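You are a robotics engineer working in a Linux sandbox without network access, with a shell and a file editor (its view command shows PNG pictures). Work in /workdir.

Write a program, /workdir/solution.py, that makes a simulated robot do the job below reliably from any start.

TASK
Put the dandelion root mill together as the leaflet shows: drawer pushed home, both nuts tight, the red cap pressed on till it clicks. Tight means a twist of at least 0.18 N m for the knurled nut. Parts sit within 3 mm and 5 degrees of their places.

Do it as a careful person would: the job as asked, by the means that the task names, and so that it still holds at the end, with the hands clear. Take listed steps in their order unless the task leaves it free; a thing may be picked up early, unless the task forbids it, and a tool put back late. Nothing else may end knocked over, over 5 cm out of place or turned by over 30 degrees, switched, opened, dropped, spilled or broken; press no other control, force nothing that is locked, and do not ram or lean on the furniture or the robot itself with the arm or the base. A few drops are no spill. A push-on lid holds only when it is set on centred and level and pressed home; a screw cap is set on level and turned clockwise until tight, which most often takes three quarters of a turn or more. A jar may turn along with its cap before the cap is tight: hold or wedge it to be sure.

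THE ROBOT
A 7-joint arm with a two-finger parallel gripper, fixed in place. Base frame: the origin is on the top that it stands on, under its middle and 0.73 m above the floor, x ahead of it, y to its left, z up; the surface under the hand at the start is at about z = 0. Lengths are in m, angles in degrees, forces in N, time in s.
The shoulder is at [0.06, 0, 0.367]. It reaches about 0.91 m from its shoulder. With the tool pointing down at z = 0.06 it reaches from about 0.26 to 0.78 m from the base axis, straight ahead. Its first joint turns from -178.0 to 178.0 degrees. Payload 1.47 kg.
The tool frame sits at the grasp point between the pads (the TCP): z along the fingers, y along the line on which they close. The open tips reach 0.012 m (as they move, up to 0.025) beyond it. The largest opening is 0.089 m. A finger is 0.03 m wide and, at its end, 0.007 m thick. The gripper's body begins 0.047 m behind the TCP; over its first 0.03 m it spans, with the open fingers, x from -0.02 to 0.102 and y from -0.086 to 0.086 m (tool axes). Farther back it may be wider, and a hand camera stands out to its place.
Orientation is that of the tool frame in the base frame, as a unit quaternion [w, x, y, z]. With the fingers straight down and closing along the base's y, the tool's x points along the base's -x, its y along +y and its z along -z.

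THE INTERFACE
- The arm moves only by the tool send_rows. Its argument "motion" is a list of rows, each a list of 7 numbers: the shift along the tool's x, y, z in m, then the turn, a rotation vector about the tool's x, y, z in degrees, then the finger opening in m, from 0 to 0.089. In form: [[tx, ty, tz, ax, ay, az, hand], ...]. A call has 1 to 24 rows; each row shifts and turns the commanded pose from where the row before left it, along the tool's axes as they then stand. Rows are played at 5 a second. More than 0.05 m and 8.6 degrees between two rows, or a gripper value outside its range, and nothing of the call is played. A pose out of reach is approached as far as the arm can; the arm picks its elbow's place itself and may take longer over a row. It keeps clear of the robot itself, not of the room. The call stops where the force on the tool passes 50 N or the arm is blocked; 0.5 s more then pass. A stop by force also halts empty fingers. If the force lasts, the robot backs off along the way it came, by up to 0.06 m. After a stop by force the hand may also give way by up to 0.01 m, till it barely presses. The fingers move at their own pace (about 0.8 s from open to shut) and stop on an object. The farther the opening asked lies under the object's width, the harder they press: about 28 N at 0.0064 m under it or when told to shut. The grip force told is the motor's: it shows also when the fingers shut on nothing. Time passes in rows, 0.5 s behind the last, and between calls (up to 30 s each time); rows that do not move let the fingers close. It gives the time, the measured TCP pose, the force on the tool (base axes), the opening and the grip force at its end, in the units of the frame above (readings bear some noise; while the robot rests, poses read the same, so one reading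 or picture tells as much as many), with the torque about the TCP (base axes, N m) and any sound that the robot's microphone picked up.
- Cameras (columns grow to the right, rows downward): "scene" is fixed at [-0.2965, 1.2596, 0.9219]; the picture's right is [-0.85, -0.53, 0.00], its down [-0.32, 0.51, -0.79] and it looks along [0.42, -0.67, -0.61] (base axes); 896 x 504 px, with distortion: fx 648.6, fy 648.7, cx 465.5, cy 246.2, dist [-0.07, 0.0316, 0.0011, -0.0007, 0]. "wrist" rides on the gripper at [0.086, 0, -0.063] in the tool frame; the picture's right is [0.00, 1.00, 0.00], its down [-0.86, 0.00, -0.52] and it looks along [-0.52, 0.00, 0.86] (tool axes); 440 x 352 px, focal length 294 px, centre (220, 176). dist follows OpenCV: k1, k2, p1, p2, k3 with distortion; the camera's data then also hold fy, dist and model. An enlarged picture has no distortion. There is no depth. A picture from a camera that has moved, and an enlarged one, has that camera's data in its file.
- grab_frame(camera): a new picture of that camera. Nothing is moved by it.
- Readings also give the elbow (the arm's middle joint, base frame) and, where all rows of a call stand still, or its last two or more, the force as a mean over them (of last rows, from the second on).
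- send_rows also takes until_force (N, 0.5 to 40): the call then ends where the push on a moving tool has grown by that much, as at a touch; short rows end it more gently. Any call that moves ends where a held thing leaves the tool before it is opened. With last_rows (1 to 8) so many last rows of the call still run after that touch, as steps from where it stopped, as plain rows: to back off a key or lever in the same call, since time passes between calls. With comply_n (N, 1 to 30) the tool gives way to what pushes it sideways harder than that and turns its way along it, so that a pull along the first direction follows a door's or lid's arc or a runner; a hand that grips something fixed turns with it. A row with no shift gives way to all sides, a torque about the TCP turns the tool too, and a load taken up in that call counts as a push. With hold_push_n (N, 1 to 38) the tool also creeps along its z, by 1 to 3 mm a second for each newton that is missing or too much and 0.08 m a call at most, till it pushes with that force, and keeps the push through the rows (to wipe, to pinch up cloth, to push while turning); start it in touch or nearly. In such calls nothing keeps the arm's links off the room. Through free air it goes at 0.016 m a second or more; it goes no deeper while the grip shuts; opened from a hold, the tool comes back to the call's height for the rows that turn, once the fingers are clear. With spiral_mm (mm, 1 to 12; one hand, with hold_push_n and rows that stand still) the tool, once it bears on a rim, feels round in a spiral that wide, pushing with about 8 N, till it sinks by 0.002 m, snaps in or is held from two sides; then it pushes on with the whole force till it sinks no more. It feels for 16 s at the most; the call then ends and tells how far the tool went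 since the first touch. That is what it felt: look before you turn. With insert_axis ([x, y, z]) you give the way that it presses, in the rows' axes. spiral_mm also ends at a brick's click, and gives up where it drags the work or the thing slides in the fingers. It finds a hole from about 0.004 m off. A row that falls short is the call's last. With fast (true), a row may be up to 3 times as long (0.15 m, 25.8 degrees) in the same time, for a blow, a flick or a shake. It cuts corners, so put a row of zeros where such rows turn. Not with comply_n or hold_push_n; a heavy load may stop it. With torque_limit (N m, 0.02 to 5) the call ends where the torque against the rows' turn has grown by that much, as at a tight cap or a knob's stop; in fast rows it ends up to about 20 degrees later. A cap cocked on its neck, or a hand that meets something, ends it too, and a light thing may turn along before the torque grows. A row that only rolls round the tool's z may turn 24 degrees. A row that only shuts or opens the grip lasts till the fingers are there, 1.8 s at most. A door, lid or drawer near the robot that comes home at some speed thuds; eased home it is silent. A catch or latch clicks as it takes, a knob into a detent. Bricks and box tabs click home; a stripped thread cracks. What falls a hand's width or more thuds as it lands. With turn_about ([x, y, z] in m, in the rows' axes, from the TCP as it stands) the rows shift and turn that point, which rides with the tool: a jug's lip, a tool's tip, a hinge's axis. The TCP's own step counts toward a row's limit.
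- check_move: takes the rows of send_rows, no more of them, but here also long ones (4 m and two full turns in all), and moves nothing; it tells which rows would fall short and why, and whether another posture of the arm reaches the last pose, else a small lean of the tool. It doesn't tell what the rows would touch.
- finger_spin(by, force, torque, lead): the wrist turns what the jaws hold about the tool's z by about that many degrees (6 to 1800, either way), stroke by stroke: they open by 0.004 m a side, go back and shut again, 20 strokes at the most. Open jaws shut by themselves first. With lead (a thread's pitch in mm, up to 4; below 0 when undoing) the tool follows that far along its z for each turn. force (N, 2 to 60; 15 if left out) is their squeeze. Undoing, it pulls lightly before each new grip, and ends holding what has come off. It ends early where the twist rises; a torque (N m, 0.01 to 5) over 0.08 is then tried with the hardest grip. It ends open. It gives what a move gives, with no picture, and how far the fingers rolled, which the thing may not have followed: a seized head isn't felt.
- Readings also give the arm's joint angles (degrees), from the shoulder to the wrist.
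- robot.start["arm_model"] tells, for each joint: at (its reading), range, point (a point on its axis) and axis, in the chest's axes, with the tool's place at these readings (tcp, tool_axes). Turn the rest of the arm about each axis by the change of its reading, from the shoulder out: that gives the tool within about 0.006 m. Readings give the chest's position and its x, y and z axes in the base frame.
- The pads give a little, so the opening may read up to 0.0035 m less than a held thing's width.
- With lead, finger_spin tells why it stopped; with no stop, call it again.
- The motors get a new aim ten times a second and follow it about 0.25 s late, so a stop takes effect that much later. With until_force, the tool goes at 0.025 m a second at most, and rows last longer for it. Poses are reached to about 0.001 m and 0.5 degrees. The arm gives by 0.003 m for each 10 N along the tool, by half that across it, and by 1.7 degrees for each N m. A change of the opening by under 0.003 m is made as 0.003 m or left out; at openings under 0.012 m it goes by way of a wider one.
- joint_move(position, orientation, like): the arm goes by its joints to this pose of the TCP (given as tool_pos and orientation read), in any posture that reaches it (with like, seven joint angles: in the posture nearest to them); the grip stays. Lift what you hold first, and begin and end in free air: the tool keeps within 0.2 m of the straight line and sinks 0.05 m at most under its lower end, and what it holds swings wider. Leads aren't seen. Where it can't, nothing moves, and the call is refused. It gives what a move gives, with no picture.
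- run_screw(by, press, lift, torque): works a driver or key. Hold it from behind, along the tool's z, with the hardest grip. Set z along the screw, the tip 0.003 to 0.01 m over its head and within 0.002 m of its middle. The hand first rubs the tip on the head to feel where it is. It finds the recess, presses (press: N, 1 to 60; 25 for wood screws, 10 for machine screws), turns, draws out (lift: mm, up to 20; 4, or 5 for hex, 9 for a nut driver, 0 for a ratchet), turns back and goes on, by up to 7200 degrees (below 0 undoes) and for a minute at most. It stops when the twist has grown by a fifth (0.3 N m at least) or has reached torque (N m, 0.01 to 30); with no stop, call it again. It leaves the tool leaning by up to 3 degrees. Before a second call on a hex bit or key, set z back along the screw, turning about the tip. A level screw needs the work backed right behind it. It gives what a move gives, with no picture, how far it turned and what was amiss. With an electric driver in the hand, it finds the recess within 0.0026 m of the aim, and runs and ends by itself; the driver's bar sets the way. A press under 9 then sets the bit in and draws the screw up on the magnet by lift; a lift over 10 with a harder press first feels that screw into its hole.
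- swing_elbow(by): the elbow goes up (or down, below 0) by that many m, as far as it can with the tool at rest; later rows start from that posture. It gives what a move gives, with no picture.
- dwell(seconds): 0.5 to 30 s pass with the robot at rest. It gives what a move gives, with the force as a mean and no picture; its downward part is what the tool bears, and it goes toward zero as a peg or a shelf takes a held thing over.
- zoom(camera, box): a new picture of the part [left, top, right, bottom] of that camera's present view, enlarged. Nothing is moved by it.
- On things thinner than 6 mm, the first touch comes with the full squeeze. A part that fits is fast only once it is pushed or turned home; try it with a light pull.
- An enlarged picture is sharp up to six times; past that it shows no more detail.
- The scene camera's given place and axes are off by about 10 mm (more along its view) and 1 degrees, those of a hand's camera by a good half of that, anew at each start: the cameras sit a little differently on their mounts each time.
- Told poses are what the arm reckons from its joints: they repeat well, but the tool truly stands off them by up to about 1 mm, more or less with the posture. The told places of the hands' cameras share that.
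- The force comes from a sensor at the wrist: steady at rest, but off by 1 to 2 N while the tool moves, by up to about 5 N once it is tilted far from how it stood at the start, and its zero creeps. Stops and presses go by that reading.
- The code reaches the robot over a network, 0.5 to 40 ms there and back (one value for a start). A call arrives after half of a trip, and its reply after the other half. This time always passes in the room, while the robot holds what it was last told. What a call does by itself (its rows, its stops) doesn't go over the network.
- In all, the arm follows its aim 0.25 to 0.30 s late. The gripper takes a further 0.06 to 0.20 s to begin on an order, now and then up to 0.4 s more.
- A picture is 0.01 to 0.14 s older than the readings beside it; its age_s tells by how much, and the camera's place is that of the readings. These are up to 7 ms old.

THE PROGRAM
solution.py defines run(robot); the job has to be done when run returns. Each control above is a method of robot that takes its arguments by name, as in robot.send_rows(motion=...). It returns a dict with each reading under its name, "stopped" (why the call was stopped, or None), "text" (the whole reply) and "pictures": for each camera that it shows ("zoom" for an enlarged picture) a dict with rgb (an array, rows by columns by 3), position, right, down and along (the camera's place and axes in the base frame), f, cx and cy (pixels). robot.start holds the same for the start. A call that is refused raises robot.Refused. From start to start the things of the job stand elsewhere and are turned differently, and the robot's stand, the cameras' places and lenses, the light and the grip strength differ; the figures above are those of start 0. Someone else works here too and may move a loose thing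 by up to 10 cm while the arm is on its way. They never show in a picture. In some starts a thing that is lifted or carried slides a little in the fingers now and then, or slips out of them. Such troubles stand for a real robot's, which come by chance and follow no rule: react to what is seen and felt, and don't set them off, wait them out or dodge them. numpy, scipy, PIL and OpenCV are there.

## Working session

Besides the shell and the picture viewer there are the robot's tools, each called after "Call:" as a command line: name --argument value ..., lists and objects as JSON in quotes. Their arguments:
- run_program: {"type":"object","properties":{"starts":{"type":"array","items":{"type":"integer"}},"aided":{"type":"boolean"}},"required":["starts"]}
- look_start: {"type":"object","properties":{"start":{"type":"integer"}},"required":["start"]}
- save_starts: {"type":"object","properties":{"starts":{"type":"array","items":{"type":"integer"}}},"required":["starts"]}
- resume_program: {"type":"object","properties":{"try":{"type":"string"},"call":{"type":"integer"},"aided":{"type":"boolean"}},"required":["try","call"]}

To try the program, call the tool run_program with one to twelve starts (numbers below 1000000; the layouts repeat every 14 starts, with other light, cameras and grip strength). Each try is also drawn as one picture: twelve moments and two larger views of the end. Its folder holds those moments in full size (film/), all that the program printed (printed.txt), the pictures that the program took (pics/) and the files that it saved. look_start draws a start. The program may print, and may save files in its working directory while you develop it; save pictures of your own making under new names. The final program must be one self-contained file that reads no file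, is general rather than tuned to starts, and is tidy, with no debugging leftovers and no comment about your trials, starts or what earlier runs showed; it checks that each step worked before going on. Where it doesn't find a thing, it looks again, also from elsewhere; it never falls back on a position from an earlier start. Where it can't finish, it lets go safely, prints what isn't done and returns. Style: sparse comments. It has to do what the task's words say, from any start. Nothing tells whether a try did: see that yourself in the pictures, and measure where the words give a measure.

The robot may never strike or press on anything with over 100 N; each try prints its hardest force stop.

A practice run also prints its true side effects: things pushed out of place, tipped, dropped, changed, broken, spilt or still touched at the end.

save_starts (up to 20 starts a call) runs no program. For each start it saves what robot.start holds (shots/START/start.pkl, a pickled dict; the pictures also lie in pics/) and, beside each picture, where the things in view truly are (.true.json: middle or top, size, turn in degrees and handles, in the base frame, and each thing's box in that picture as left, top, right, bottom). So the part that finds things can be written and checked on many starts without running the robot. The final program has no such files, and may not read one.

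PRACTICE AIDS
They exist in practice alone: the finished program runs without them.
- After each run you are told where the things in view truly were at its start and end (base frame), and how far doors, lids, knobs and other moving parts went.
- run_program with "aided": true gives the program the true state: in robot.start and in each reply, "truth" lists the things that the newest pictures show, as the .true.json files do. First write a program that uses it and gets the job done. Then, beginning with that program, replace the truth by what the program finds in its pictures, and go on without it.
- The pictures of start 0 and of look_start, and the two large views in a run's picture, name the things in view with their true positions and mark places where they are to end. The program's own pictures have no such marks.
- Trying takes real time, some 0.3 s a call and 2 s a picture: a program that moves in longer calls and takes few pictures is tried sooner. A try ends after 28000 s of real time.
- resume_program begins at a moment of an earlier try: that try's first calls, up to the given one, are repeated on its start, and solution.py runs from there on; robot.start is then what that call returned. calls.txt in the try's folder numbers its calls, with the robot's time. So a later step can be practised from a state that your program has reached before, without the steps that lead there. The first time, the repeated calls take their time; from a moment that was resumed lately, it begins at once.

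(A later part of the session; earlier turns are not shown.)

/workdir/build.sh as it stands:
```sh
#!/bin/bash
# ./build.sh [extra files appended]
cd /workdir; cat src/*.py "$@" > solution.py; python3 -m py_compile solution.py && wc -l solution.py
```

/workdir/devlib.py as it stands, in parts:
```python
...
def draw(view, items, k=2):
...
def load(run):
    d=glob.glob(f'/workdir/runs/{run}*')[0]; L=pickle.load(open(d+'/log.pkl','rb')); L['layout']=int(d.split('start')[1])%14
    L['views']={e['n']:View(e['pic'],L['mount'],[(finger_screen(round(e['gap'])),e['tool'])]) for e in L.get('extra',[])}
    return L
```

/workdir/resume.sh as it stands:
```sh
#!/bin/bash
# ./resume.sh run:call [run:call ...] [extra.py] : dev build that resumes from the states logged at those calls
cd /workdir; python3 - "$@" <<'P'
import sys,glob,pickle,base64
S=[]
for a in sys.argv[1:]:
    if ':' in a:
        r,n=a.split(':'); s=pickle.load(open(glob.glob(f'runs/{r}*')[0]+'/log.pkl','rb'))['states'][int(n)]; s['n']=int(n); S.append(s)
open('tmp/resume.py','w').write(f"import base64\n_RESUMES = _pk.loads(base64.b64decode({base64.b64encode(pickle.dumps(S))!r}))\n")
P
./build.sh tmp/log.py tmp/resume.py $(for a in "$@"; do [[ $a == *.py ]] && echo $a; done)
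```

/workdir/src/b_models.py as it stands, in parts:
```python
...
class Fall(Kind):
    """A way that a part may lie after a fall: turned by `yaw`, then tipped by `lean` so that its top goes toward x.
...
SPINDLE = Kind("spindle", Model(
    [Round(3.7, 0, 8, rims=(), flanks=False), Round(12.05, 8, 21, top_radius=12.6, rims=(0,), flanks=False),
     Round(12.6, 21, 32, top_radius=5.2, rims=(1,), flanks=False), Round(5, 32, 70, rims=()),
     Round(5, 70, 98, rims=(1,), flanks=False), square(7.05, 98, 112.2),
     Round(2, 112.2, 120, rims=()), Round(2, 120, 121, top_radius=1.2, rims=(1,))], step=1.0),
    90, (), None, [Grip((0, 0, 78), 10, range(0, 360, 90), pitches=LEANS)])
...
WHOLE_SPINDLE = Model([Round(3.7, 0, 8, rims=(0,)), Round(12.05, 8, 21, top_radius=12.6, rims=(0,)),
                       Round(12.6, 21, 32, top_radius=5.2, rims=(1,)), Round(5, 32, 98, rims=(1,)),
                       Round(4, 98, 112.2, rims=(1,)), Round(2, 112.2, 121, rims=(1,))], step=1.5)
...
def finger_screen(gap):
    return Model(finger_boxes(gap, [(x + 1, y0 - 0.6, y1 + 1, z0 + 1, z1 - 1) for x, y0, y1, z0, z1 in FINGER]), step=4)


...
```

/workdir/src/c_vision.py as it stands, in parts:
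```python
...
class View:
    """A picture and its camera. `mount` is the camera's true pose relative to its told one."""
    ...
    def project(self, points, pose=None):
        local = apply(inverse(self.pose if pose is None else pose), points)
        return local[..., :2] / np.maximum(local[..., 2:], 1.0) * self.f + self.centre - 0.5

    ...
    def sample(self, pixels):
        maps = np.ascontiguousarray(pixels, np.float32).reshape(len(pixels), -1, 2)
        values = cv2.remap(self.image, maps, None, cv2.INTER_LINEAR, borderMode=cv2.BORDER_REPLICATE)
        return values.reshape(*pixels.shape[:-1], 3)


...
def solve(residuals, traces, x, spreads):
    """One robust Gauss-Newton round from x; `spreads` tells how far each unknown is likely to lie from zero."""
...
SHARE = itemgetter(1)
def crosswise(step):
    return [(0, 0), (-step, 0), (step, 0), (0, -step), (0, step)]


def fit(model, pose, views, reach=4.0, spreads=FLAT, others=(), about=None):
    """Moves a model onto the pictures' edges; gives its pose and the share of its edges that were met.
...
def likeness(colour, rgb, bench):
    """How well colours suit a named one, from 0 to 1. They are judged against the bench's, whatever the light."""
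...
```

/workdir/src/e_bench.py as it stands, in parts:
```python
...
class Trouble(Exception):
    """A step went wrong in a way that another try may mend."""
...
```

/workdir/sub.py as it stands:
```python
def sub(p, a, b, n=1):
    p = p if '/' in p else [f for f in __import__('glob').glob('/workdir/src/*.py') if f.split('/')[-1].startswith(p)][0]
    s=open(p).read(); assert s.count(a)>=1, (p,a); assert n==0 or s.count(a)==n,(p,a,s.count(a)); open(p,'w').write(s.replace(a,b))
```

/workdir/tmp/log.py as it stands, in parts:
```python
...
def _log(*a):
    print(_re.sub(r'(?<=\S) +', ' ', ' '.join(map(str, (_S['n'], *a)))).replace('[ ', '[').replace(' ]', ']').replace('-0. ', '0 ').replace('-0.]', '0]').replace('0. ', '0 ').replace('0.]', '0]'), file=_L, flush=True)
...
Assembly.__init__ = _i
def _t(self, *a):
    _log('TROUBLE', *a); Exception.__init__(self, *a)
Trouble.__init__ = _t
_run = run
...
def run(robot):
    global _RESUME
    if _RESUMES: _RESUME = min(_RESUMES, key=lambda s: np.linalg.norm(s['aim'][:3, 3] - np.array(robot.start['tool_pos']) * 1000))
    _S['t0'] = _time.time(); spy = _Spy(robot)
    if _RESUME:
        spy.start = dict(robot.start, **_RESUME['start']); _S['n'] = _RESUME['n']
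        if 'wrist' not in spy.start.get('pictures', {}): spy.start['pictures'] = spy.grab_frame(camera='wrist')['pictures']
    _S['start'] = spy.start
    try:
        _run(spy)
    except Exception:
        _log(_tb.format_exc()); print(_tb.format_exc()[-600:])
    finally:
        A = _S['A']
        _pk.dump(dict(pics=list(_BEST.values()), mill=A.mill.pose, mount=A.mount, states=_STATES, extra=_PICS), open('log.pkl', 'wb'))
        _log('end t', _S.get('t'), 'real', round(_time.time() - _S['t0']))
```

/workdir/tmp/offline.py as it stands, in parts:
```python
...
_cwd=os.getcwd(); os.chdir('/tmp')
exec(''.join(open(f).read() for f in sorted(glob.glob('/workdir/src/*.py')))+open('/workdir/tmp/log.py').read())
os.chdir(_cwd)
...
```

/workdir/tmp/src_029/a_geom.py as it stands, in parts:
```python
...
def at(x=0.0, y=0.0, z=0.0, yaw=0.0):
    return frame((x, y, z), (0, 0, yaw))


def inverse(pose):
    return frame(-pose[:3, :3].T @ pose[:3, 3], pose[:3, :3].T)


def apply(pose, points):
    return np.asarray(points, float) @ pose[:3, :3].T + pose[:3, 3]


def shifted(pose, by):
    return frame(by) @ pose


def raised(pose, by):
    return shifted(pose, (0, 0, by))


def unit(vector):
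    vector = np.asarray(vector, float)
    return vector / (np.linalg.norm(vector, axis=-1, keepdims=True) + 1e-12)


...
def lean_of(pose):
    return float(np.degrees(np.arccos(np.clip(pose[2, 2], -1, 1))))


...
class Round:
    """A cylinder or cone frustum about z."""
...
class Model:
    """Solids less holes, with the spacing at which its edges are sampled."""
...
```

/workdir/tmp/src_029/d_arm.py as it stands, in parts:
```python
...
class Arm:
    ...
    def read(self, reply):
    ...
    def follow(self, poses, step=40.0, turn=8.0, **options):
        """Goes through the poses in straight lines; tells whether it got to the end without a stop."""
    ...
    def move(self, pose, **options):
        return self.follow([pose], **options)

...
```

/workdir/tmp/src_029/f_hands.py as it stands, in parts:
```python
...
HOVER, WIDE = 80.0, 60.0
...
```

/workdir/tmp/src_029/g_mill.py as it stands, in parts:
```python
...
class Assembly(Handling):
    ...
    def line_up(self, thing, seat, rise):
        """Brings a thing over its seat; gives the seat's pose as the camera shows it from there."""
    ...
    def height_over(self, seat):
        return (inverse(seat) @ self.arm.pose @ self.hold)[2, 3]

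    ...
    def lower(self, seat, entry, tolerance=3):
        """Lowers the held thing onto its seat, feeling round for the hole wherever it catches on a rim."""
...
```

```bash
cd /workdir && cat > tmp/e2.py <<'E'
from sub import sub
sub('e','''    """A step went wrong in a way that another try may mend."""

    weight = 1


class Lost(Trouble):
    """A thing wasn't found anywhere."""

    weight = 4
''','''    """A step went wrong in a way that another try may mend. `weight` is the number of tries that it uses up."""

    def __init__(self, what, weight=1):
        super().__init__(what)
        self.weight = weight
''')
sub('f','''raise Lost(f"the {thing.kind.name} wasn't found")''','''raise Trouble(f"the {thing.kind.name} wasn't found", 4)''')
sub('e','''            raise Trouble(f"the arm didn't get where it was sent ({arm.stopped or 'out of reach'})")''',
'''            why = arm.stopped or "out of reach"
            raise Trouble(f"the arm didn't get where it was sent ({why})", 5 if "force" in why else 1)''')
sub('g','''            reached = all(self.arm.chain.solve(raised(tool, up)) is not None for up in (0, rise))''',
'''            reached = all(self.arm.chain.solve(p) is not None for p in (tool, raised(tool, rise), tool @ at(z=-HOVER)))''')
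E
./py tmp/e2.py; python3 - <<'E'
import re
s=open('/workdir/tmp/log.py').read()
s=s.replace("""def _t(self, *a):
    _log('TROUBLE', *a); Exception.__init__(self, *a)
""","""_t0 = Trouble.__init__
def _t(self, *a):
    _log('TROUBLE', a[0]); _t0(self, *a)
""").replace("round(_time.time() - _S['t0']))\n","round(_time.time() - _S['t0']), 'MB', __import__('resource').getrusage(0).ru_maxrss // 1024)\n")
open('/workdir/tmp/log.py','w').write(s)
E
tail -3 tmp/log.py
cat > tmp/s1.py <<'E'
from devlib import *
L=pickle.load(open('runs/029_start8/log.pkl','rb'))
P={p['n']:p for p in L['pics']}
ims=[]
for n in (281,288,309):
    r=P[n]; v=View(r['pic'],r['mount'],[(finger_screen(round(r['gap'])),r['tool'])])
    print(n, v.f, apply(inverse(r['after']),v.eye))
    ims.append(draw(v,[(WHOLE_SPINDLE,r['after'])],1.5))
cv2.imwrite('tmp/m.png',np.hstack(ims))
E
./py tmp/s1.py
```

```text
        A = _S['A']
        _pk.dump(dict(pics=list(_BEST.values()), mill=A.mill.pose, mount=A.mount, states=_STATES, extra=_PICS), open('log.pkl', 'wb'))
        _log('end t', _S.get('t'), 'real', round(_time.time() - _S['t0']), 'MB', __import__('resource').getrusage(0).ru_maxrss // 1024)
281 760.3 [-135.31    6.79   63.15]
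288 725.7 [-135.07    8.29   64.18]
309 546.1 [-139.05    2.36   26.96]
```

View /workdir/tmp/m.png

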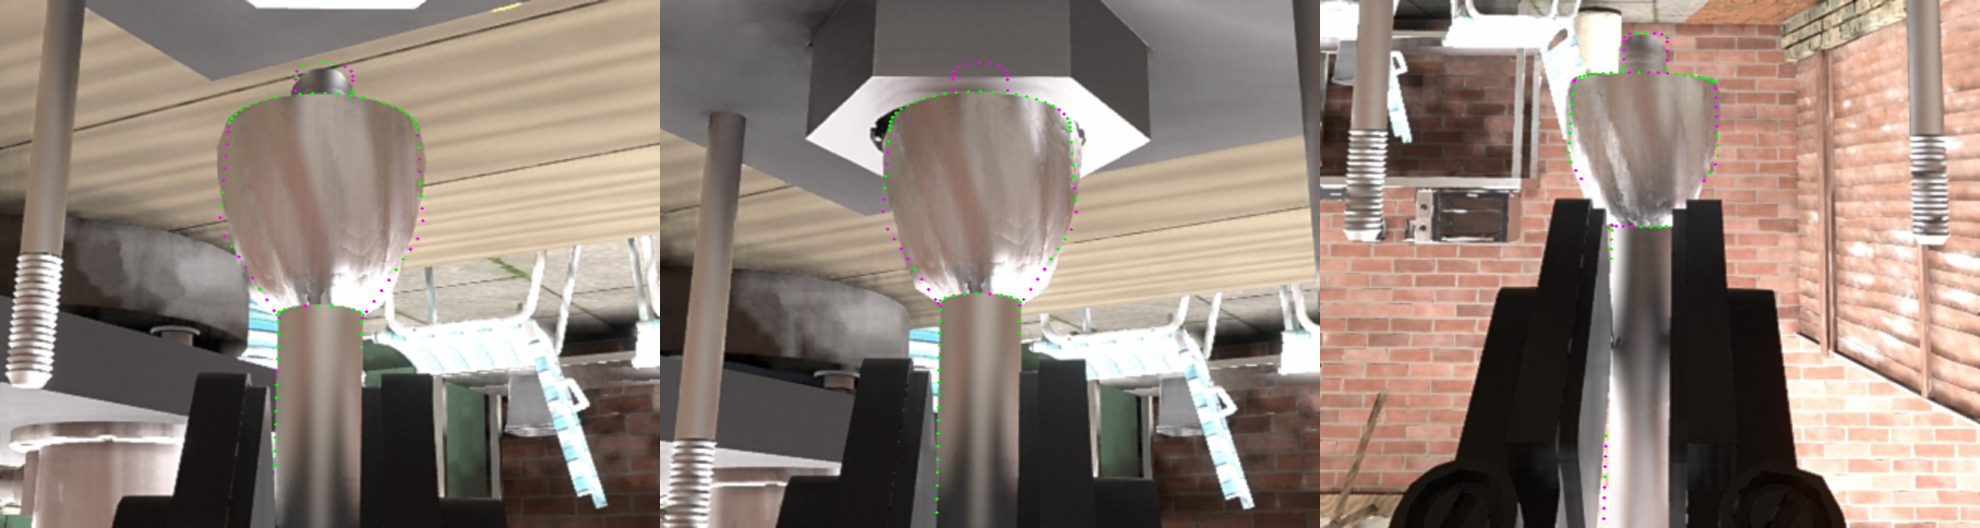

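```bash
cd /workdir && cat > tmp/s2.py <<'E'
from devlib import *
L=pickle.load(open('runs/029_start8/log.pkl','rb'))
P={p['n']:p for p in L['pics']}
W=Model([Round(3.8, 0.5, 8, rims=()), Round(12.05, 8, 12, top_radius=13, rims=(0,)), Round(13, 12, 21, top_radius=12.2, rims=()),
         Round(12.2, 21, 28, top_radius=9.5, rims=()), Round(9.5, 28, 32, top_radius=7, rims=(1,)), Round(5, 32, 98, rims=(1,)),
         Round(4, 98, 112.2, rims=(1,), flanks=False), Round(2, 112.2, 120.5, rims=(1,))], step=1.5)
K=SPINDLE.falls[0]; K2=Fall(SPINDLE,95.5,360,[],model=W,colour='steel')
ims=[]
for n in (172,185,236,273):
    r=P[n]; v=View(r['pic'],r['mount'],[(finger_screen(round(r['gap'])),r['tool'])])
    p,s=max((fit(K2.model,r['after']@at(*o),[v],1.5,K2.freedom) for o in crosswise(2)),key=SHARE)
    sp=apply(p,K2.paint[1]); c=np.log(v.sample(v.project(sp))/L['states'][330]['colour'])
    print(n,r['share'],s,(inverse(r['after'])@p)[:3,3], likeness('steel',v.sample(v.project(sp)),L['states'][330]['colour']).mean())
    ims.append(draw(v,[(K2.model,p)],2.5)[:,380:760])
cv2.imwrite('tmp/m.png',np.hstack(ims))
E
./py tmp/s2.py
```

```text
172 0.5955555555555555 0.7170731707317073 [ 0.77 -0.01 -0.  ] 0.9097845
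185 0.6355555555555555 0.7317073170731707 [-0.04 -0.01  0.  ] 0.888446
236 0.6294642857142857 0.6878048780487804 [-0.1 -0.   0. ] 0.8851167
273 0.6383928571428571 0.7073170731707317 [-0.07 -0.    0.  ] 0.87564105
```

View /workdir/tmp/m.png

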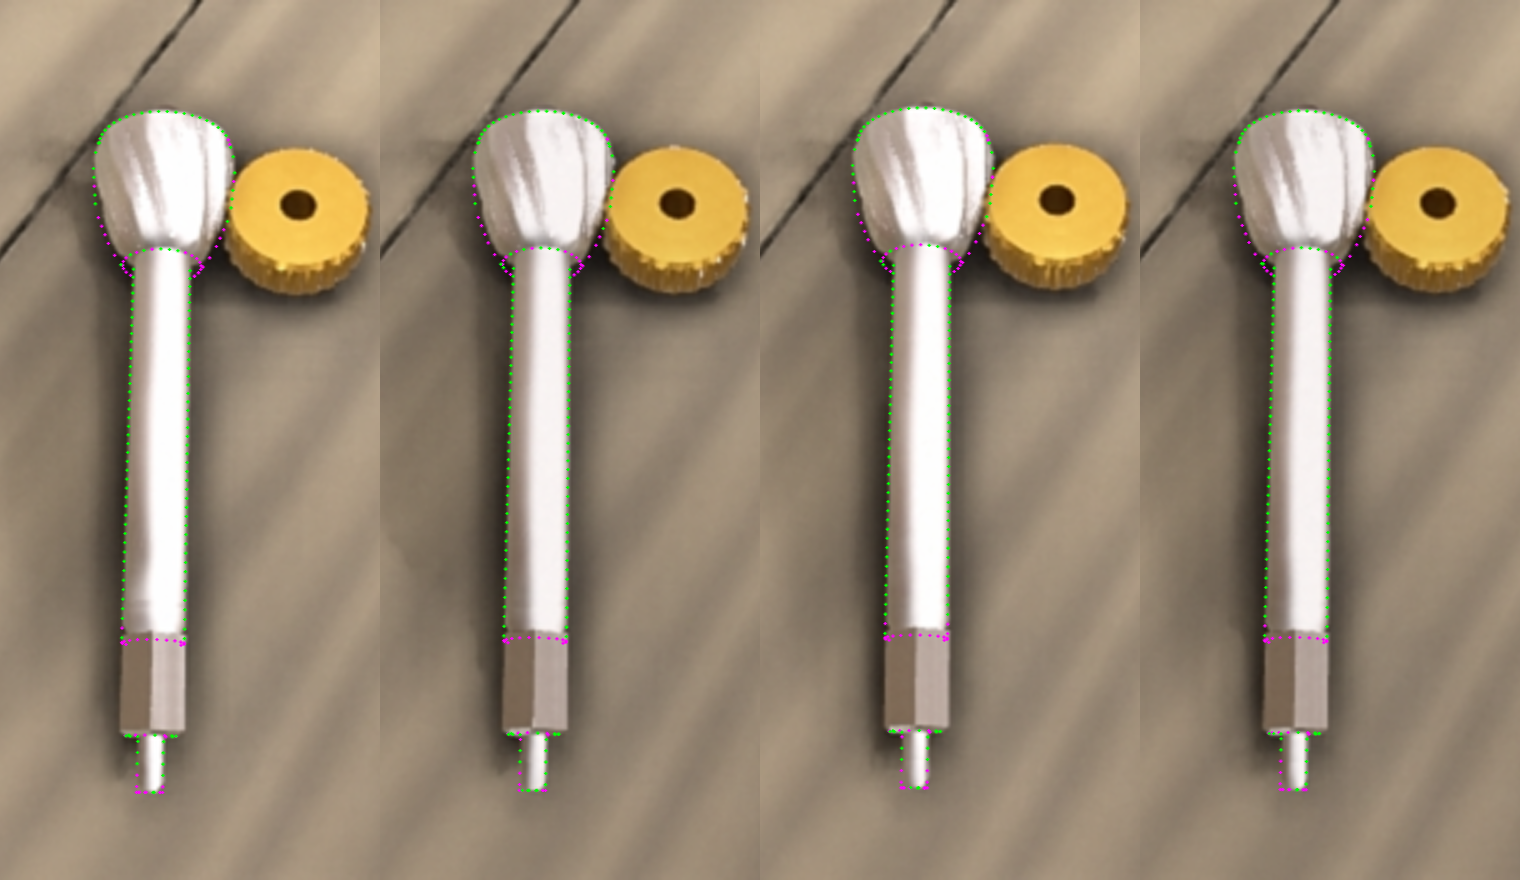

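```bash
cd /workdir && cat > tmp/e3.py <<'E'
from sub import sub
sub('b','''WHOLE_SPINDLE = Model([Round(3.7, 0, 8, rims=(0,)), Round(12.05, 8, 21, top_radius=12.6, rims=(0,)),
                       Round(12.6, 21, 32, top_radius=5.2, rims=(1,)), Round(5, 32, 98, rims=(1,)),
                       Round(4, 98, 112.2, rims=(1,)), Round(2, 112.2, 121, rims=(1,))], step=1.5)
''','''WHOLE_SPINDLE = Model([Round(3.7, 0, 8, rims=()), Round(12.05, 8, 12, None, (0,), 12.8), Round(12.8, 12, 21, None, (), 11.8),
                       Round(11.8, 21, 28, None, (), 9), Round(9, 28, 32, None, (1,), 5.2), Round(5, 32, 97, rims=(1,)),
                       Round(4, 97, 112.2, rims=(1,), flanks=False), Round(2, 112.2, 120.5, rims=(1,))], step=1.5)
''')
sub('f','''if merit < 0.45 and share < 0.75:''','''if merit < 0.45 and share < 0.65:''')
sub('g','''    def measure(self, thing, pose, spreads):''','''    def sound(self, seat, entry):
        """Feels for a seat along the line of sight: the camera sees a thing that is held aslant only from the side."""
        along = unit(self.arm.aim[:3, 2] * (1, 1, 0))
        for pose in (shifted(seat, off * along) for off in (0, 3, -3, 6, -6)):
            self.arm.follow([raised(self.arm.aim, 3), raised(pose, entry - 3) @ inverse(self.hold)], step=3, until_force=6)
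            self.arm.move(raised(pose, entry - 16) @ inverse(self.hold), step=0.6, until_force=4)
            if self.height_over(pose) < entry - 13:
                return pose
        return seat

    def measure(self, thing, pose, spreads):''')
sub('g','''        pose = self.line_up(thing, raised(seat, short), entry + 20)
        self.lower(pose, entry)
''','''        pose = self.line_up(thing, raised(seat, short), entry + 20)
        if thing is self.spindle and lean_of(self.hold) < 140:
            self.lower(self.sound(pose, entry), entry - 20)
        else:
            self.lower(pose, entry)
''')
E
./py tmp/e3.py; ./resume.sh 029_start8:138; grep -n "^13[6-9] \|^140 " runs/029_start8/calls.txt; head -3 runs/029_start8/calls.txt
```

```text
1941 solution.py
136:136 232.4 s send_rows
137:137 233.6 s send_rows
138:138 234.6 s dwell
139:139 236.4 s send_rows
140:140 237.4 s dwell
1 0.0 s grab_frame
2 17.3 s send_rows
3 18.3 s dwell
```

Call:
resume_program --try "029_start8" --call 138

```text
start 8: the program ran to its end; ended at 990 s after 276 calls; force stops 0; side effects: none; picture: runs/030_start8/film.png
truly, at the start (base frame, m): grounds drawer middle [0.26, 0.197, 0.024], turned 49.0 degrees; ring burr middle [0.708, 0.286, 0.011], turned 110.0 degrees; burr spindle middle [0.592, 0.387, 0.073], turned -8.0 degrees; mill hopper middle [0.155, 0.322, 0.023], turned 87.0 degrees; bearing bridge middle [0.516, 0.122, 0.01], turned 40.0 degrees; spacer collar middle [0.2, 0.452, 0.008], turned 154.0 degrees; mill crank middle [0.733, 0.38, 0.017], turned -151.0 degrees; knurled nut middle [0.429, 0.177, 0.008], turned 67.0 degrees; knurled nut middle [0.645, 0.254, 0.008], turned 45.0 degrees; spindle cap middle [0.29, 0.41, 0.009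], turned -101.0 degrees; spindle holder middle [0.592, 0.387, 0.01], turned -8.0 degrees
truly, at the end (base frame, m): grounds drawer middle [0.421, 0.353, 0.034], turned 0.0 degrees; ring burr middle [0.42, 0.372, 0.085], turned -120.0 degrees; burr spindle middle [0.42, 0.372, 0.127], turned 1.0 degrees; mill hopper middle [0.419, 0.372, 0.105], turned 58.0 degrees; bearing bridge middle [0.419, 0.372, 0.138], turned -1.0 degrees; spacer collar middle [0.42, 0.372, 0.156], turned 118.0 degrees; mill crank middle [0.46, 0.372, 0.179], turned 1.0 degrees; knurled nut middle [0.467, 0.372, 0.143], turned 48.0 degrees; knurled nut middle [0.373, 0.372, 0.144], turned 104.0 degrees; spindle cap middle [0.42, 0.372, 0.188], turned 147.0 degrees; spindle holder middle [0.592, 0.386, 0.01], turned -8.0 degrees; mill leaflet middle [0.718, 0.572, 0.133], turned 4.0 degrees
The mill is put together.
```

```bash
cd /workdir && sed -n '1,/== the hopper/p' runs/030_start8/log.txt | cut -c1-170 | head -40; tail -1 runs/030_start8/log.txt; ./build.sh tmp/log.py
```

```text
139 == the spindle (t=0 real=0)
139 find
146 found ('spindle', 96, '[232. -89.7 0.3] yaw -148.9 lean 0.0')
151 inspect True pic 151 share 0.76 [0.9 0.6 0] [0 0 -0.7] FALL 96
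155 grip [16.5 0 72.] gap 9.9 q [16.8 -19.3]
160 hold True pic 160 share 0.89 [26. 0.5 68.9] turn [-0.2 -1.1 0.1] gap 9.9 q [17.9 -22.6]
166 lowered [0.2 -1. 65.4] yaw -89.8 lean 0.2
170 seen pic 170 share 0.58 [0.2 1.3 65.9] yaw -88.3 lean 1.1
170 == the hopper (t=283 real=50)
414 end t 989.6 real 844 MB 152
1939 solution.py
```

Call:
run_program --starts '[36,37,38,39,40,41,42,43,44,45]'

```text
start 36: the program ran to its end; ended at 954 s after 363 calls; force stops 0; side effects: none; picture: runs/031_start36/film.png
truly, at the start (base frame, m): grounds drawer middle [0.26, 0.197, 0.024], turned 49.0 degrees; ring burr middle [0.708, 0.286, 0.011], turned 110.0 degrees; burr spindle middle [0.592, 0.387, 0.073], turned -8.0 degrees; mill hopper middle [0.155, 0.322, 0.023], turned 87.0 degrees; bearing bridge middle [0.516, 0.122, 0.01], turned 40.0 degrees; spacer collar middle [0.2, 0.452, 0.008], turned 154.0 degrees; mill crank middle [0.733, 0.38, 0.017], turned -151.0 degrees; knurled nut middle [0.429, 0.177, 0.008], turned 67.0 degrees; knurled nut middle [0.645, 0.254, 0.008], turned 45.0 degrees; spindle cap middle [0.29, 0.41, 0.009], turned -101.0 degrees
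truly, at the end (base frame, m): grounds drawer middle [0.42, 0.353, 0.034], turned 0.0 degrees; ring burr middle [0.42, 0.372, 0.085], turned 120.0 degrees; burr spindle middle [0.42, 0.372, 0.127], turned 90.0 degrees; mill hopper middle [0.422, 0.372, 0.105], turned 60.0 degrees; bearing bridge middle [0.419, 0.371, 0.138], turned 0.0 degrees; spacer collar middle [0.419, 0.372, 0.156], turned 133.0 degrees; mill crank middle [0.46, 0.372, 0.179], turned 0.0 degrees; knurled nut middle [0.467, 0.372, 0.143], turned 41.0 degrees; knurled nut middle [0.373, 0.372, 0.143], turned 66.0 degrees; spindle cap middle [0.42, 0.372, 0.188], turned -148.0 degrees; spindle holder middle [0.592, 0.387, 0.01], turned -8.0 degrees; mill leaflet middle [0.718, 0.572, 0.133], turned 4.0 degrees
The mill is put together.

start 37: the program ran to its end; ended at 956 s after 436 calls; force stops 0; side effects: none; picture: runs/031_start37/film.png
truly, at the start (base frame, m): grounds drawer middle [0.226, 0.147, 0.024], turned -5.0 degrees; ring burr middle [0.44, 0.084, 0.011], turned -134.0 degrees; burr spindle middle [0.506, 0.32, 0.073], turned 14.0 degrees; mill hopper middle [0.207, 0.459, 0.023], turned 161.0 degrees; bearing bridge middle [0.616, 0.196, 0.01], turned 156.0 degrees; spacer collar middle [0.206, 0.278, 0.008], turned 143.0 degrees; mill crank middle [0.656, 0.393, 0.017], turned 9.0 degrees; knurled nut middle [0.507, 0.408, 0.008], turned -74.0 degrees; knurled nut middle [0.755, 0.27, 0.008], turned 158.0 degrees; spindle cap middle [0.054, 0.464, 0.009], turned -179.0 degrees; flower sign middle [-0.075, 0.365, 0.038], turned 0.0 degrees; lettuce sign middle [-0.075, 0.309, 0.038], turned 0.0 degrees
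truly, at the end (base frame, m): grounds drawer middle [0.37, 0.303, 0.034], turned 0.0 degrees; ring burr middle [0.37, 0.322, 0.085], turned -120.0 degrees; burr spindle middle [0.37, 0.322, 0.127], turned 90.0 degrees; mill hopper middle [0.37, 0.322, 0.105], turned 124.0 degrees; bearing bridge middle [0.369, 0.321, 0.138], turned 179.0 degrees; spacer collar middle [0.37, 0.321, 0.156], turned 122.0 degrees; mill crank middle [0.41, 0.322, 0.179], turned 0.0 degrees; knurled nut middle [0.323, 0.322, 0.144], turned 58.0 degrees; knurled nut middle [0.417, 0.322, 0.143], turned 124.0 degrees; spindle cap middle [0.37, 0.322, 0.188], turned 132.0 degrees; spindle holder middle [0.506, 0.319, 0.01], turned 14.0 degrees; mill leaflet middle [0.645, 0.544, 0.133], turned 1.0 degrees
The mill is put together.

start 38: the program ran to its end; ended at 933 s after 357 calls; force stops 0; side effects: none; picture: runs/031_start38/film.png
truly, at the start (base frame, m): grounds drawer middle [0.227, 0.271, 0.024], turned 105.0 degrees; ring burr middle [0.491, 0.18, 0.011], turned 143.0 degrees; burr spindle middle [0.6, 0.393, 0.073], turned 16.0 degrees; mill hopper middle [0.24, 0.393, 0.023], turned 72.0 degrees; bearing bridge middle [0.713, 0.276, 0.01], turned -180.0 degrees; spacer collar middle [0.338, 0.207, 0.008], turned -161.0 degrees; mill crank middle [0.397, 0.525, 0.017], turned -123.0 degrees; knurled nut middle [0.565, 0.302, 0.008], turned 66.0 degrees; knurled nut middle [0.674, 0.109, 0.008], turned 155.0 degrees; spindle cap middle [0.397, 0.114, 0.009], turned -65.0 degrees; lettuce sign middle [-0.025, 0.359, 0.038], turned 0.0 degrees; flower sign middle [-0.025, 0.415, 0.038], turned 0.0 degrees; root sign middle [-0.085, 0.359,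 0.038], turned 0.0 degrees; leaf sign middle [-0.085, 0.415, 0.038], turned 0.0 degrees; sign holder middle [-0.055, 0.387, 0.01], turned 0.0 degrees
truly, at the end (base frame, m): grounds drawer middle [0.421, 0.353, 0.034], turned 0.0 degrees; ring burr middle [0.42, 0.372, 0.085], turned 119.0 degrees; burr spindle middle [0.42, 0.372, 0.127], turned 90.0 degrees; mill hopper middle [0.42, 0.373, 0.105], turned 58.0 degrees; bearing bridge middle [0.419, 0.372, 0.138], turned 179.0 degrees; spacer collar middle [0.42, 0.372, 0.156], turned -153.0 degrees; mill crank middle [0.46, 0.372, 0.179], turned 0.0 degrees; knurled nut middle [0.373, 0.372, 0.144], turned 116.0 degrees; knurled nut middle [0.467, 0.372, 0.143], turned 154.0 degrees; spindle cap middle [0.42, 0.372, 0.188], turned -41.0 degrees; spindle holder middle [0.6, 0.392, 0.01], turned 16.0 degrees
The mill is put together.

start 39: the program ran to its end; ended at 897 s after 357 calls; force stops 0; side effects: none; picture: runs/031_start39/film.png
truly, at the start (base frame, m): grounds drawer middle [0.149, 0.271, 0.024], turned 37.0 degrees; ring burr middle [0.493, 0.284, 0.011], turned -93.0 degrees; burr spindle middle [0.511, 0.366, 0.073], turned 13.0 degrees; mill hopper middle [0.212, 0.429, 0.023], turned -81.0 degrees; bearing bridge middle [0.437, 0.178, 0.01], turned -31.0 degrees; spacer collar middle [0.323, 0.248, 0.008], turned -126.0 degrees; mill crank middle [0.542, 0.063, 0.017], turned 74.0 degrees; knurled nut middle [0.719, 0.202, 0.008], turned 76.0 degrees; knurled nut middle [0.707, 0.334, 0.008], turned -82.0 degrees; spindle cap middle [0.348, 0.157, 0.009], turned 35.0 degrees
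truly, at the end (base frame, m): grounds drawer middle [0.371, 0.353, 0.034], turned 0.0 degrees; ring burr middle [0.37, 0.372, 0.085], turned 0.0 degrees; burr spindle middle [0.37, 0.372, 0.127], turned 90.0 degrees; mill hopper middle [0.37, 0.373, 0.105], turned -109.0 degrees; bearing bridge middle [0.369, 0.372, 0.138], turned -1.0 degrees; spacer collar middle [0.37, 0.372, 0.156], turned -5.0 degrees; mill crank middle [0.41, 0.372, 0.179], turned 0.0 degrees; knurled nut middle [0.323, 0.372, 0.144], turned 166.0 degrees; knurled nut middle [0.417, 0.372, 0.143], turned -116.0 degrees; spindle cap middle [0.37, 0.372, 0.188], turned 57.0 degrees; spindle holder middle [0.51, 0.366, 0.01], turned 13.0 degrees; mill leaflet middle [0.654, 0.598, 0.133], turned 0.0 degrees
The mill is put together.

start 40: the program ran to its end; ended at 901 s after 352 calls; force stops 0; side effects: none; picture: runs/031_start40/film.png
truly, at the start (base frame, m): grounds drawer middle [0.07, 0.446, 0.024], turned -109.0 degrees; ring burr middle [0.499, 0.216, 0.011], turned 161.0 degrees; burr spindle middle [0.451, 0.399, 0.073], turned 2.0 degrees; mill hopper middle [0.195, 0.409, 0.023], turned -12.0 degrees; bearing bridge middle [0.62, 0.213, 0.01], turned -36.0 degrees; spacer collar middle [0.329, 0.157, 0.008], turned 59.0 degrees; mill crank middle [0.559, 0.374, 0.017], turned 130.0 degrees; knurled nut middle [0.713, 0.344, 0.008], turned 156.0 degrees; knurled nut middle [0.343, 0.213, 0.008], turned 17.0 degrees; spindle cap middle [0.046, 0.286, 0.009], turned 92.0 degrees; spindle holder middle [0.451, 0.399, 0.01], turned 2.0 degrees; mill leaflet middle [0.635, 0.583, 0.133], turned 3.0 degrees
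truly, at the end (base frame, m): grounds drawer middle [0.319, 0.353, 0.034], turned 0.0 degrees; ring burr middle [0.32, 0.372, 0.085], turned -180.0 degrees; burr spindle middle [0.32, 0.372, 0.127], turned 90.0 degrees; mill hopper middle [0.32, 0.371, 0.105], turned 25.0 degrees; bearing bridge middle [0.319, 0.372, 0.138], turned 0.0 degrees; spacer collar middle [0.32, 0.372, 0.156], turned 85.0 degrees; mill crank middle [0.36, 0.372, 0.179], turned 0.0 degrees; knurled nut middle [0.273, 0.372, 0.144], turned -161.0 degrees; knurled nut middle [0.367, 0.372, 0.144], turned 13.0 degrees; spindle cap middle [0.32, 0.372, 0.188], turned 50.0 degrees; spindle holder middle [0.451, 0.398, 0.01], turned 2.0 degrees; mill leaflet middle [0.635, 0.583, 0.133], turned 3.0 degrees
The mill is put together.

start 41: the program ran to its end; ended at 762 s after 288 calls; force stops 0; side effects: none; picture: runs/031_start41/film.png
truly, at the start (base frame, m): grounds drawer middle [0.202, 0.278, 0.024], turned 10.0 degrees; ring burr middle [0.515, 0.22, 0.011], turned -55.0 degrees; burr spindle middle [0.585, 0.355, 0.073], turned 6.0 degrees; mill hopper middle [0.105, 0.402, 0.023], turned 147.0 degrees; bearing bridge middle [0.794, 0.266, 0.01], turned -93.0 degrees; spacer collar middle [0.491, 0.122, 0.008], turned 95.0 degrees; mill crank middle [0.748, 0.401, 0.017], turned 139.0 degrees; knurled nut middle [0.647, 0.277, 0.008], turned -13.0 degrees; knurled nut middle [0.314, 0.219, 0.008], turned -118.0 degrees; spindle cap middle [0.053, 0.259, 0.009], turned -56.0 degrees; spindle holder middle [0.585, 0.355, 0.01], turned 6.0 degrees
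truly, at the end (base frame, m): grounds drawer middle [0.42, 0.353, 0.034], turned 0.0 degrees; ring burr middle [0.42, 0.372, 0.085], turned -60.0 degrees; burr spindle middle [0.42, 0.372, 0.127], turned 91.0 degrees; mill hopper middle [0.42, 0.373, 0.105], turned 100.0 degrees; bearing bridge middle [0.419, 0.373, 0.138], turned -180.0 degrees; spacer collar middle [0.491, 0.122, 0.008], turned 95.0 degrees; mill crank middle [0.748, 0.401, 0.017], turned 139.0 degrees; knurled nut middle [0.467, 0.372, 0.144], turned 5.0 degrees; knurled nut middle [0.373, 0.372, 0.144], turned -86.0 degrees; spindle cap middle [0.053, 0.259, 0.009], turned -56.0 degrees; spindle holder middle [0.585, 0.355, 0.01], turned 6.0 degrees
both nuts tight: the arm didn't get where it was sent (out of reach)
both nuts tight: the arm didn't get where it was sent (out of reach)
both nuts tight: the arm didn't get where it was sent (out of reach)
both nuts tight: the arm didn't get where it was sent (out of reach)
both nuts tight: the arm didn't get where it was sent (out of reach)
both nuts tight: the arm didn't get where it was sent (out of reach)
both nuts tight: the arm didn't get where it was sent (out of reach)
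both nuts tight: the arm didn't get where it was sent (out of reach)
both nuts tight: the arm didn't get where it was sent (out of reach)
both nuts tight: the arm didn't get where it was sent (out of reach)
Not done: both nuts tight; the collar; the crank; the cap; the cap pressed on; the crank in line with the bridge

start 42: the program ran to its end; ended at 1006 s after 416 calls; force stops 0; side effects: none; picture: runs/031_start42/film.png
truly, at the start (base frame, m): grounds drawer middle [0.231, 0.592, 0.024], turned 56.0 degrees; ring burr middle [0.293, 0.183, 0.011], turned 175.0 degrees; burr spindle middle [0.494, 0.381, 0.073], turned -105.0 degrees; mill hopper middle [0.486, 0.571, 0.023], turned -77.0 degrees; bearing bridge middle [0.397, 0.141, 0.01], turned -107.0 degrees; spacer collar middle [0.268, 0.701, 0.008], turned -103.0 degrees; mill crank middle [0.192, 0.334, 0.017], turned 146.0 degrees; knurled nut middle [0.203, 0.099, 0.008], turned -96.0 degrees; knurled nut middle [0.289, 0.113, 0.008], turned 96.0 degrees; spindle cap middle [0.357, 0.721, 0.009], turned 24.0 degrees; mill leaflet middle [0.55, 0.075, 0.133], turned -89.0 degrees
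truly, at the end (base frame, m): grounds drawer middle [0.353, 0.429, 0.034], turned -90.0 degrees; ring burr middle [0.372, 0.43, 0.085], turned -150.0 degrees; burr spindle middle [0.372, 0.43, 0.127], turned -89.0 degrees; mill hopper middle [0.372, 0.43, 0.105], turned 5.0 degrees; bearing bridge middle [0.372, 0.43, 0.138], turned -91.0 degrees; spacer collar middle [0.372, 0.43, 0.156], turned -117.0 degrees; mill crank middle [0.372, 0.39, 0.179], turned -89.0 degrees; knurled nut middle [0.372, 0.477, 0.144], turned 50.0 degrees; knurled nut middle [0.372, 0.383, 0.143], turned 50.0 degrees; spindle cap middle [0.372, 0.43, 0.188], turned 16.0 degrees; spindle holder middle [0.494, 0.38, 0.01], turned -105.0 degrees; mill leaflet middle [0.55, 0.075, 0.133], turned -89.0 degrees
the hopper: the hopper wasn't gripped
The mill is put together.

start 43: the program ran to its end; ended at 882 s after 348 calls; force stops 0; side effects: none; picture: runs/031_start43/film.png
truly, at the start (base frame, m): grounds drawer middle [0.369, 0.299, 0.024], turned -109.0 degrees; ring burr middle [0.697, -0.23, 0.011], turned 21.0 degrees; burr spindle middle [0.628, 0.07, 0.073], turned -40.0 degrees; mill hopper middle [0.337, 0.011, 0.023], turned -75.0 degrees; bearing bridge middle [0.711, -0.062, 0.01], turned -50.0 degrees; spacer collar middle [0.467, 0.17, 0.008], turned 42.0 degrees; mill crank middle [0.526, -0.263, 0.017], turned -32.0 degrees; knurled nut middle [0.38, -0.057, 0.008], turned -6.0 degrees; knurled nut middle [0.604, -0.358, 0.008], turned 124.0 degrees; spindle cap middle [0.423, -0.097, 0.009], turned 25.0 degrees
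truly, at the end (base frame, m): grounds drawer middle [0.511, -0.011, 0.034], turned -45.0 degrees; ring burr middle [0.525, 0.002, 0.085], turned 15.0 degrees; burr spindle middle [0.525, 0.002, 0.127], turned -45.0 degrees; mill hopper middle [0.526, 0.002, 0.105], turned -74.0 degrees; bearing bridge middle [0.524, 0.003, 0.138], turned -45.0 degrees; spacer collar middle [0.525, 0.003, 0.156], turned 17.0 degrees; mill crank middle [0.553, -0.026, 0.179], turned -45.0 degrees; knurled nut middle [0.558, -0.032, 0.144], turned -7.0 degrees; knurled nut middle [0.491, 0.035, 0.144], turned 172.0 degrees; spindle cap middle [0.525, 0.002, 0.188], turned 37.0 degrees; spindle holder middle [0.629, 0.069, 0.01], turned -40.0 degrees; mill leaflet middle [0.891, -0.054, 0.133], turned -45.0 degrees
The mill is put together.

start 44: the program ran to its end; ended at 1015 s after 409 calls; force stops 0; side effects: none; picture: runs/031_start44/film.png
truly, at the start (base frame, m): grounds drawer middle [0.312, 0.133, 0.024], turned 157.0 degrees; ring burr middle [0.772, 0.16, 0.011], turned -78.0 degrees; burr spindle middle [0.538, 0.352, 0.073], turned 7.0 degrees; mill hopper middle [0.16, 0.406, 0.023], turned 25.0 degrees; bearing bridge middle [0.531, 0.239, 0.01], turned 28.0 degrees; spacer collar middle [0.008, 0.283, 0.008], turned -77.0 degrees; mill crank middle [0.654, 0.368, 0.017], turned 119.0 degrees; knurled nut middle [0.692, 0.239, 0.008], turned -32.0 degrees; knurled nut middle [0.466, 0.101, 0.008], turned -10.0 degrees; spindle cap middle [0.088, 0.31, 0.009], turned 91.0 degrees
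truly, at the end (base frame, m): grounds drawer middle [0.371, 0.353, 0.034], turned 0.0 degrees; ring burr middle [0.371, 0.372, 0.085], turned -60.0 degrees; burr spindle middle [0.37, 0.372, 0.127], turned 90.0 degrees; mill hopper middle [0.372, 0.372, 0.105], turned -6.0 degrees; bearing bridge middle [0.369, 0.372, 0.138], turned 180.0 degrees; spacer collar middle [0.37, 0.372, 0.156], turned -122.0 degrees; mill crank middle [0.41, 0.372, 0.179], turned 0.0 degrees; knurled nut middle [0.323, 0.372, 0.144], turned 122.0 degrees; knurled nut middle [0.417, 0.372, 0.143], turned -79.0 degrees; spindle cap middle [0.37, 0.372, 0.188], turned 46.0 degrees; spindle holder middle [0.538, 0.352, 0.01], turned 7.0 degrees; mill leaflet middle [0.686, 0.56, 0.133], turned 1.0 degrees
the bridge: the arm didn't get where it was sent (stopped in row 4: the held thing left the tool; the commanded pose is now the measured one)
The mill is put together.

start 45: the program ran to its end; ended at 1335 s after 601 calls; force stops 0; side effects: none; picture: runs/031_start45/film.png
truly, at the start (base frame, m): grounds drawer middle [0.25, 0.336, 0.024], turned 127.0 degrees; ring burr middle [0.571, 0.224, 0.011], turned -25.0 degrees; burr spindle middle [0.598, 0.385, 0.073], turned 1.0 degrees; mill hopper middle [0.303, 0.204, 0.023], turned -88.0 degrees; bearing bridge middle [0.578, 0.119, 0.01], turned 152.0 degrees; spacer collar middle [0.217, 0.494, 0.008], turned 68.0 degrees; mill crank middle [0.317, 0.493, 0.017], turned 175.0 degrees; knurled nut middle [0.38, 0.205, 0.008], turned 122.0 degrees; knurled nut middle [0.481, 0.207, 0.008], turned 30.0 degrees; spindle cap middle [0.136, 0.363, 0.009], turned -124.0 degrees
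truly, at the end (base frame, m): grounds drawer middle [0.42, 0.353, 0.034], turned 0.0 degrees; ring burr middle [0.42, 0.372, 0.085], turned 0.0 degrees; burr spindle middle [0.42, 0.372, 0.127], turned 90.0 degrees; mill hopper middle [0.421, 0.371, 0.105], turned -80.0 degrees; bearing bridge middle [0.419, 0.372, 0.138], turned 179.0 degrees; spacer collar middle [0.419, 0.372, 0.156], turned 24.0 degrees; mill crank middle [0.46, 0.372, 0.179], turned 0.0 degrees; knurled nut middle [0.373, 0.372, 0.144], turned 162.0 degrees; knurled nut middle [0.467, 0.372, 0.143], turned 4.0 degrees; spindle cap middle [0.42, 0.372, 0.188], turned -158.0 degrees; spindle holder middle [0.598, 0.385, 0.01], turned 1.0 degrees; mill leaflet middle [0.757, 0.564, 0.133], turned 6.0 degrees
the drawer in its slot: the arm didn't get where it was sent (stopped in row 5: the held thing left the tool; the commanded pose is now the measured one)
the drawer in its slot: the drawer wasn't gripped
the crank: the arm didn't get where it was sent (stopped in row 11: the held thing left the tool; the commanded pose is now the measured one)
The mill is put together.
```

```bash
cd /workdir; for s in 36 37 38 39 40 41 42 43 44 45; do echo $s $(tail -1 runs/031_start$s/log.txt); done; sed -n '/== the left nut (/,$p' runs/031_start41/log.txt | cut -c1-260 | head -60
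```

```text
36 363 end t 953.8 real 1191 MB 196
37 436 end t 955.5 real 1129 MB 289
38 357 end t 933.3 real 1167 MB 197
39 357 end t 897.4 real 1095 MB 193
40 352 end t 901.5 real 1101 MB 193
41 288 end t 762.5 real 975 MB 193
42 416 end t 1006.0 real 1189 MB 198
43 348 end t 881.9 real 1108 MB 197
44 409 end t 1015.1 real 1237 MB 197
45 601 end t 1334.9 real 1846 MB 383
207 == the left nut (t=360 real=590)
211 inspect True pic 211 share 0.91 [1.7 -1.5 -0.2] [0 0 0] 
215 grip [0.3 0 30.1] gap 25.5 q [1.9 25.8]
219 hold True pic 219 share 0.99 [-0.1 0.2 29.4] turn [0.2 -0.1 0] gap 25.5 q [16.7 9.3]
220 mill pic 220 share 0.65 [0.5 -1.1 -0.2] yaw -0.0 lean 0.0
223 send_r17 until=4 m=[-46.5 -0.6 178.7] F=[-0.9 -0.2 -0.5] Tz=-0.01 g=25.5 F!
225 send_r13 until=8 m=[-46.7 -0.4 178.2] F=[-0.6 -0.2 -0.4] Tz=-0.01 g=25.2 F!
226 hold True pic 226 share 0.99 [-0.7 0.6 28.6] turn [-0.1 -4.2 0] gap 25.2 q [16.2 10.4]
227 send_r1 hold_=9,spira=4 m=[-46.6 -1.9 170.6] F=[0.1 -0.3 0.7] Tz=-0.02 g=25.2 went: [-0.0006, -0.0015, -0.0071] | SANK
228 lowered [-46.6 -2.7 142.] yaw 14.8 lean 3.8
229 finger by=720.0 m=[-45.6 -1.5 168.6] F=[-0.5 0.4 0.3] Tz=-0.02 g=38.5 fingers rolled: 720.0 | strokes: 5
230 mill pic 230 share 0.89 [-0.2 -0.7 0.4] yaw -0.1 lean 0.0
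231 nut pic 231 share 0.93 4.52
231 == the left nut run down (t=430 real=657)
232 mill pic 232 share 0.88 [-0.2 -0.7 0.4] yaw -0.1 lean 0.0
233 nut pic 233 share 0.92 4.56
234 finger by=864.0 m=[-45.4 -0.3 165.8] F=[-0.3 0.6 -0.3] Tz=-0.02 g=38.5 fingers rolled: 864.0 | strokes: 6
235 mill pic 235 share 0.81 [-0.5 -0.8 0.3] yaw -0.1 lean 0.0
236 nut pic 236 share 0.93 2.2
237 finger by=577.0 m=[-45.9 -1. 164.6] F=[-0.4 0.6 -0.2] Tz=-0.02 g=38.5 fingers rolled: 577.0 | strokes: 5
238 mill pic 238 share 0.76 [0.4 -1.6 0.3] yaw -0.0 lean 0.0
239 nut pic 239 share 0.92 0.19
239 == the right nut (t=538 real=762)
243 inspect True pic 243 share 0.92 [1.7 -1.1 0.1] [0 0 0] 
247 grip [0.2 0 29.9] gap 25.5 q [7.6 5.2]
251 hold True pic 251 share 0.99 [0 0.3 30.1] turn [0.2 0.4 0] gap 25.5 q [17.2 4.4]
252 mill pic 252 share 0.76 [0.5 0.3 0.8] yaw 0.0 lean 0.0
255 send_r16 until=4 m=[47.5 1.3 180.3] F=[-0.7 -0.1 0.4] Tz=-0.02 g=25.5 F!
257 send_r13 until=8 m=[47.8 1.5 179.5] F=[-1. -0.3 0.6] Tz=-0.01 g=25.2 F!
258 hold True pic 258 share 0.98 [-1.2 0.3 29.5] turn [0 -4.3 -0.1] gap 25.2 q [16.7 5.2]
259 send_r1 hold_=9,spira=4 m=[47.8 -0.9 170.5] F=[0.1 0 0.5] Tz=0.0 g=25.2 went: [0.0, -0.0006, -0.001] | SANK
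260 lowered [47.5 -1.4 141.] yaw 15.1 lean 2.6
261 finger by=720.0 m=[48.4 -0.7 168.7] F=[-0.8 0.1 0.2] Tz=-0.01 g=38.5 fingers rolled: 720.0 | strokes: 5
263 nut pic 263 share 0.89 2.92
263 == both nuts tight (t=616 real=835)
264 finger by=900.0 m=[48.8 0.4 164.7] F=[-0.7 0.5 0.2] Tz=-0.02 g=38.1 fingers rolled: 900.0 | strokes: 6
265 elbow finger_spin [89.1 41.9 -53.9 106.9 41.9 53. 175.1]
265 finger by=900.0 m=[48.3 -1. 162.1] F=[-0.3 -0.2 -0.1] Tz=-0.02 g=38.1 fingers rolled: 645.0 | strokes: 7
266 elbow send_rows [89.1 41.9 -53.9 106.9 41.9 53. 175.1]
267 elbow send_rows [99.3 96.6 -120.1 105.9 88.4 120.5 175.3]
267 send_r16 m=[15.1 -31. 290] F=[-0.5 0 -0.1] Tz=-0.02 g=38.1 out of reach, approached as far as the arm can: row 6 (row 6: joint 7 at its end (1 is at the shoulder); short by 0.022 m and 4.0 degrees)
267 TROUBLE the arm didn't get where it was sent (out of reach)
267 recover
269 elbow send_rows [95.7 98.8 -125.4 104.3 90.7 126.1 175.1]
269 send_r5 m=[14.4 -31.7 308.] F=[-0.5 -0.2 -0.2] Tz=-0.02 g=38.1 out of reach, approached as far as the arm can: row 2 (row 2: joint 7 at its end (1 is at the shoulder); short by 0.019 m and 5.0 degrees)
269 TROUBLE the arm didn't get where it was sent (out of reach)
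269 recover
271 elbow send_rows [95.2 97.4 -126. 103.1 89.6 126.5 175.]
271 send_r5 m=[14.6 -32. 318.3] F=[-0.2 -0.1 0.6] Tz=-0.02 g=38.1 out of reach, approached as far as the arm can: row 2 (row 2: joint 7 at its end (1 is at the shoulder); short by 0.016 m and 6.0 degrees)
271 TROUBLE the arm didn't get where it was sent (out of reach)
271 recover
273 elbow send_rows [95. 96.4 -126.4 102.5 88.8 126.8 175.4]
273 send_r5 m=[13.7 -32.2 325.9] F=[-0.6 0.1 0.3] Tz=-0.02 g=38.1 out of reach, approached as far as the arm can: row 2 (row 2: joint 7 at its end (1 is at the shoulder); short by 0.013 m and 6.0 degrees)
273 TROUBLE the arm didn't get where it was sent (out of reach)
273 recover
275 elbow send_rows [94.7 95.8 -126.7 101.9 88.4 127. 175.3]
275 send_r5 m=[13.7 -32.6 330.9] F=[-0.3 0.4 -0.2] Tz=-0.02 g=38.1 out of reach, approached as far as the arm can: row 2 (row 2: joint 7 at its end (1 is at the shoulder); short by 0.012 m and 5.0 degrees)
275 TROUBLE the arm didn't get where it was sent (out of reach)
275 recover
277 elbow send_rows [94.6 95.4 -126.9 101.5 88.1 127.1 175.3]
```

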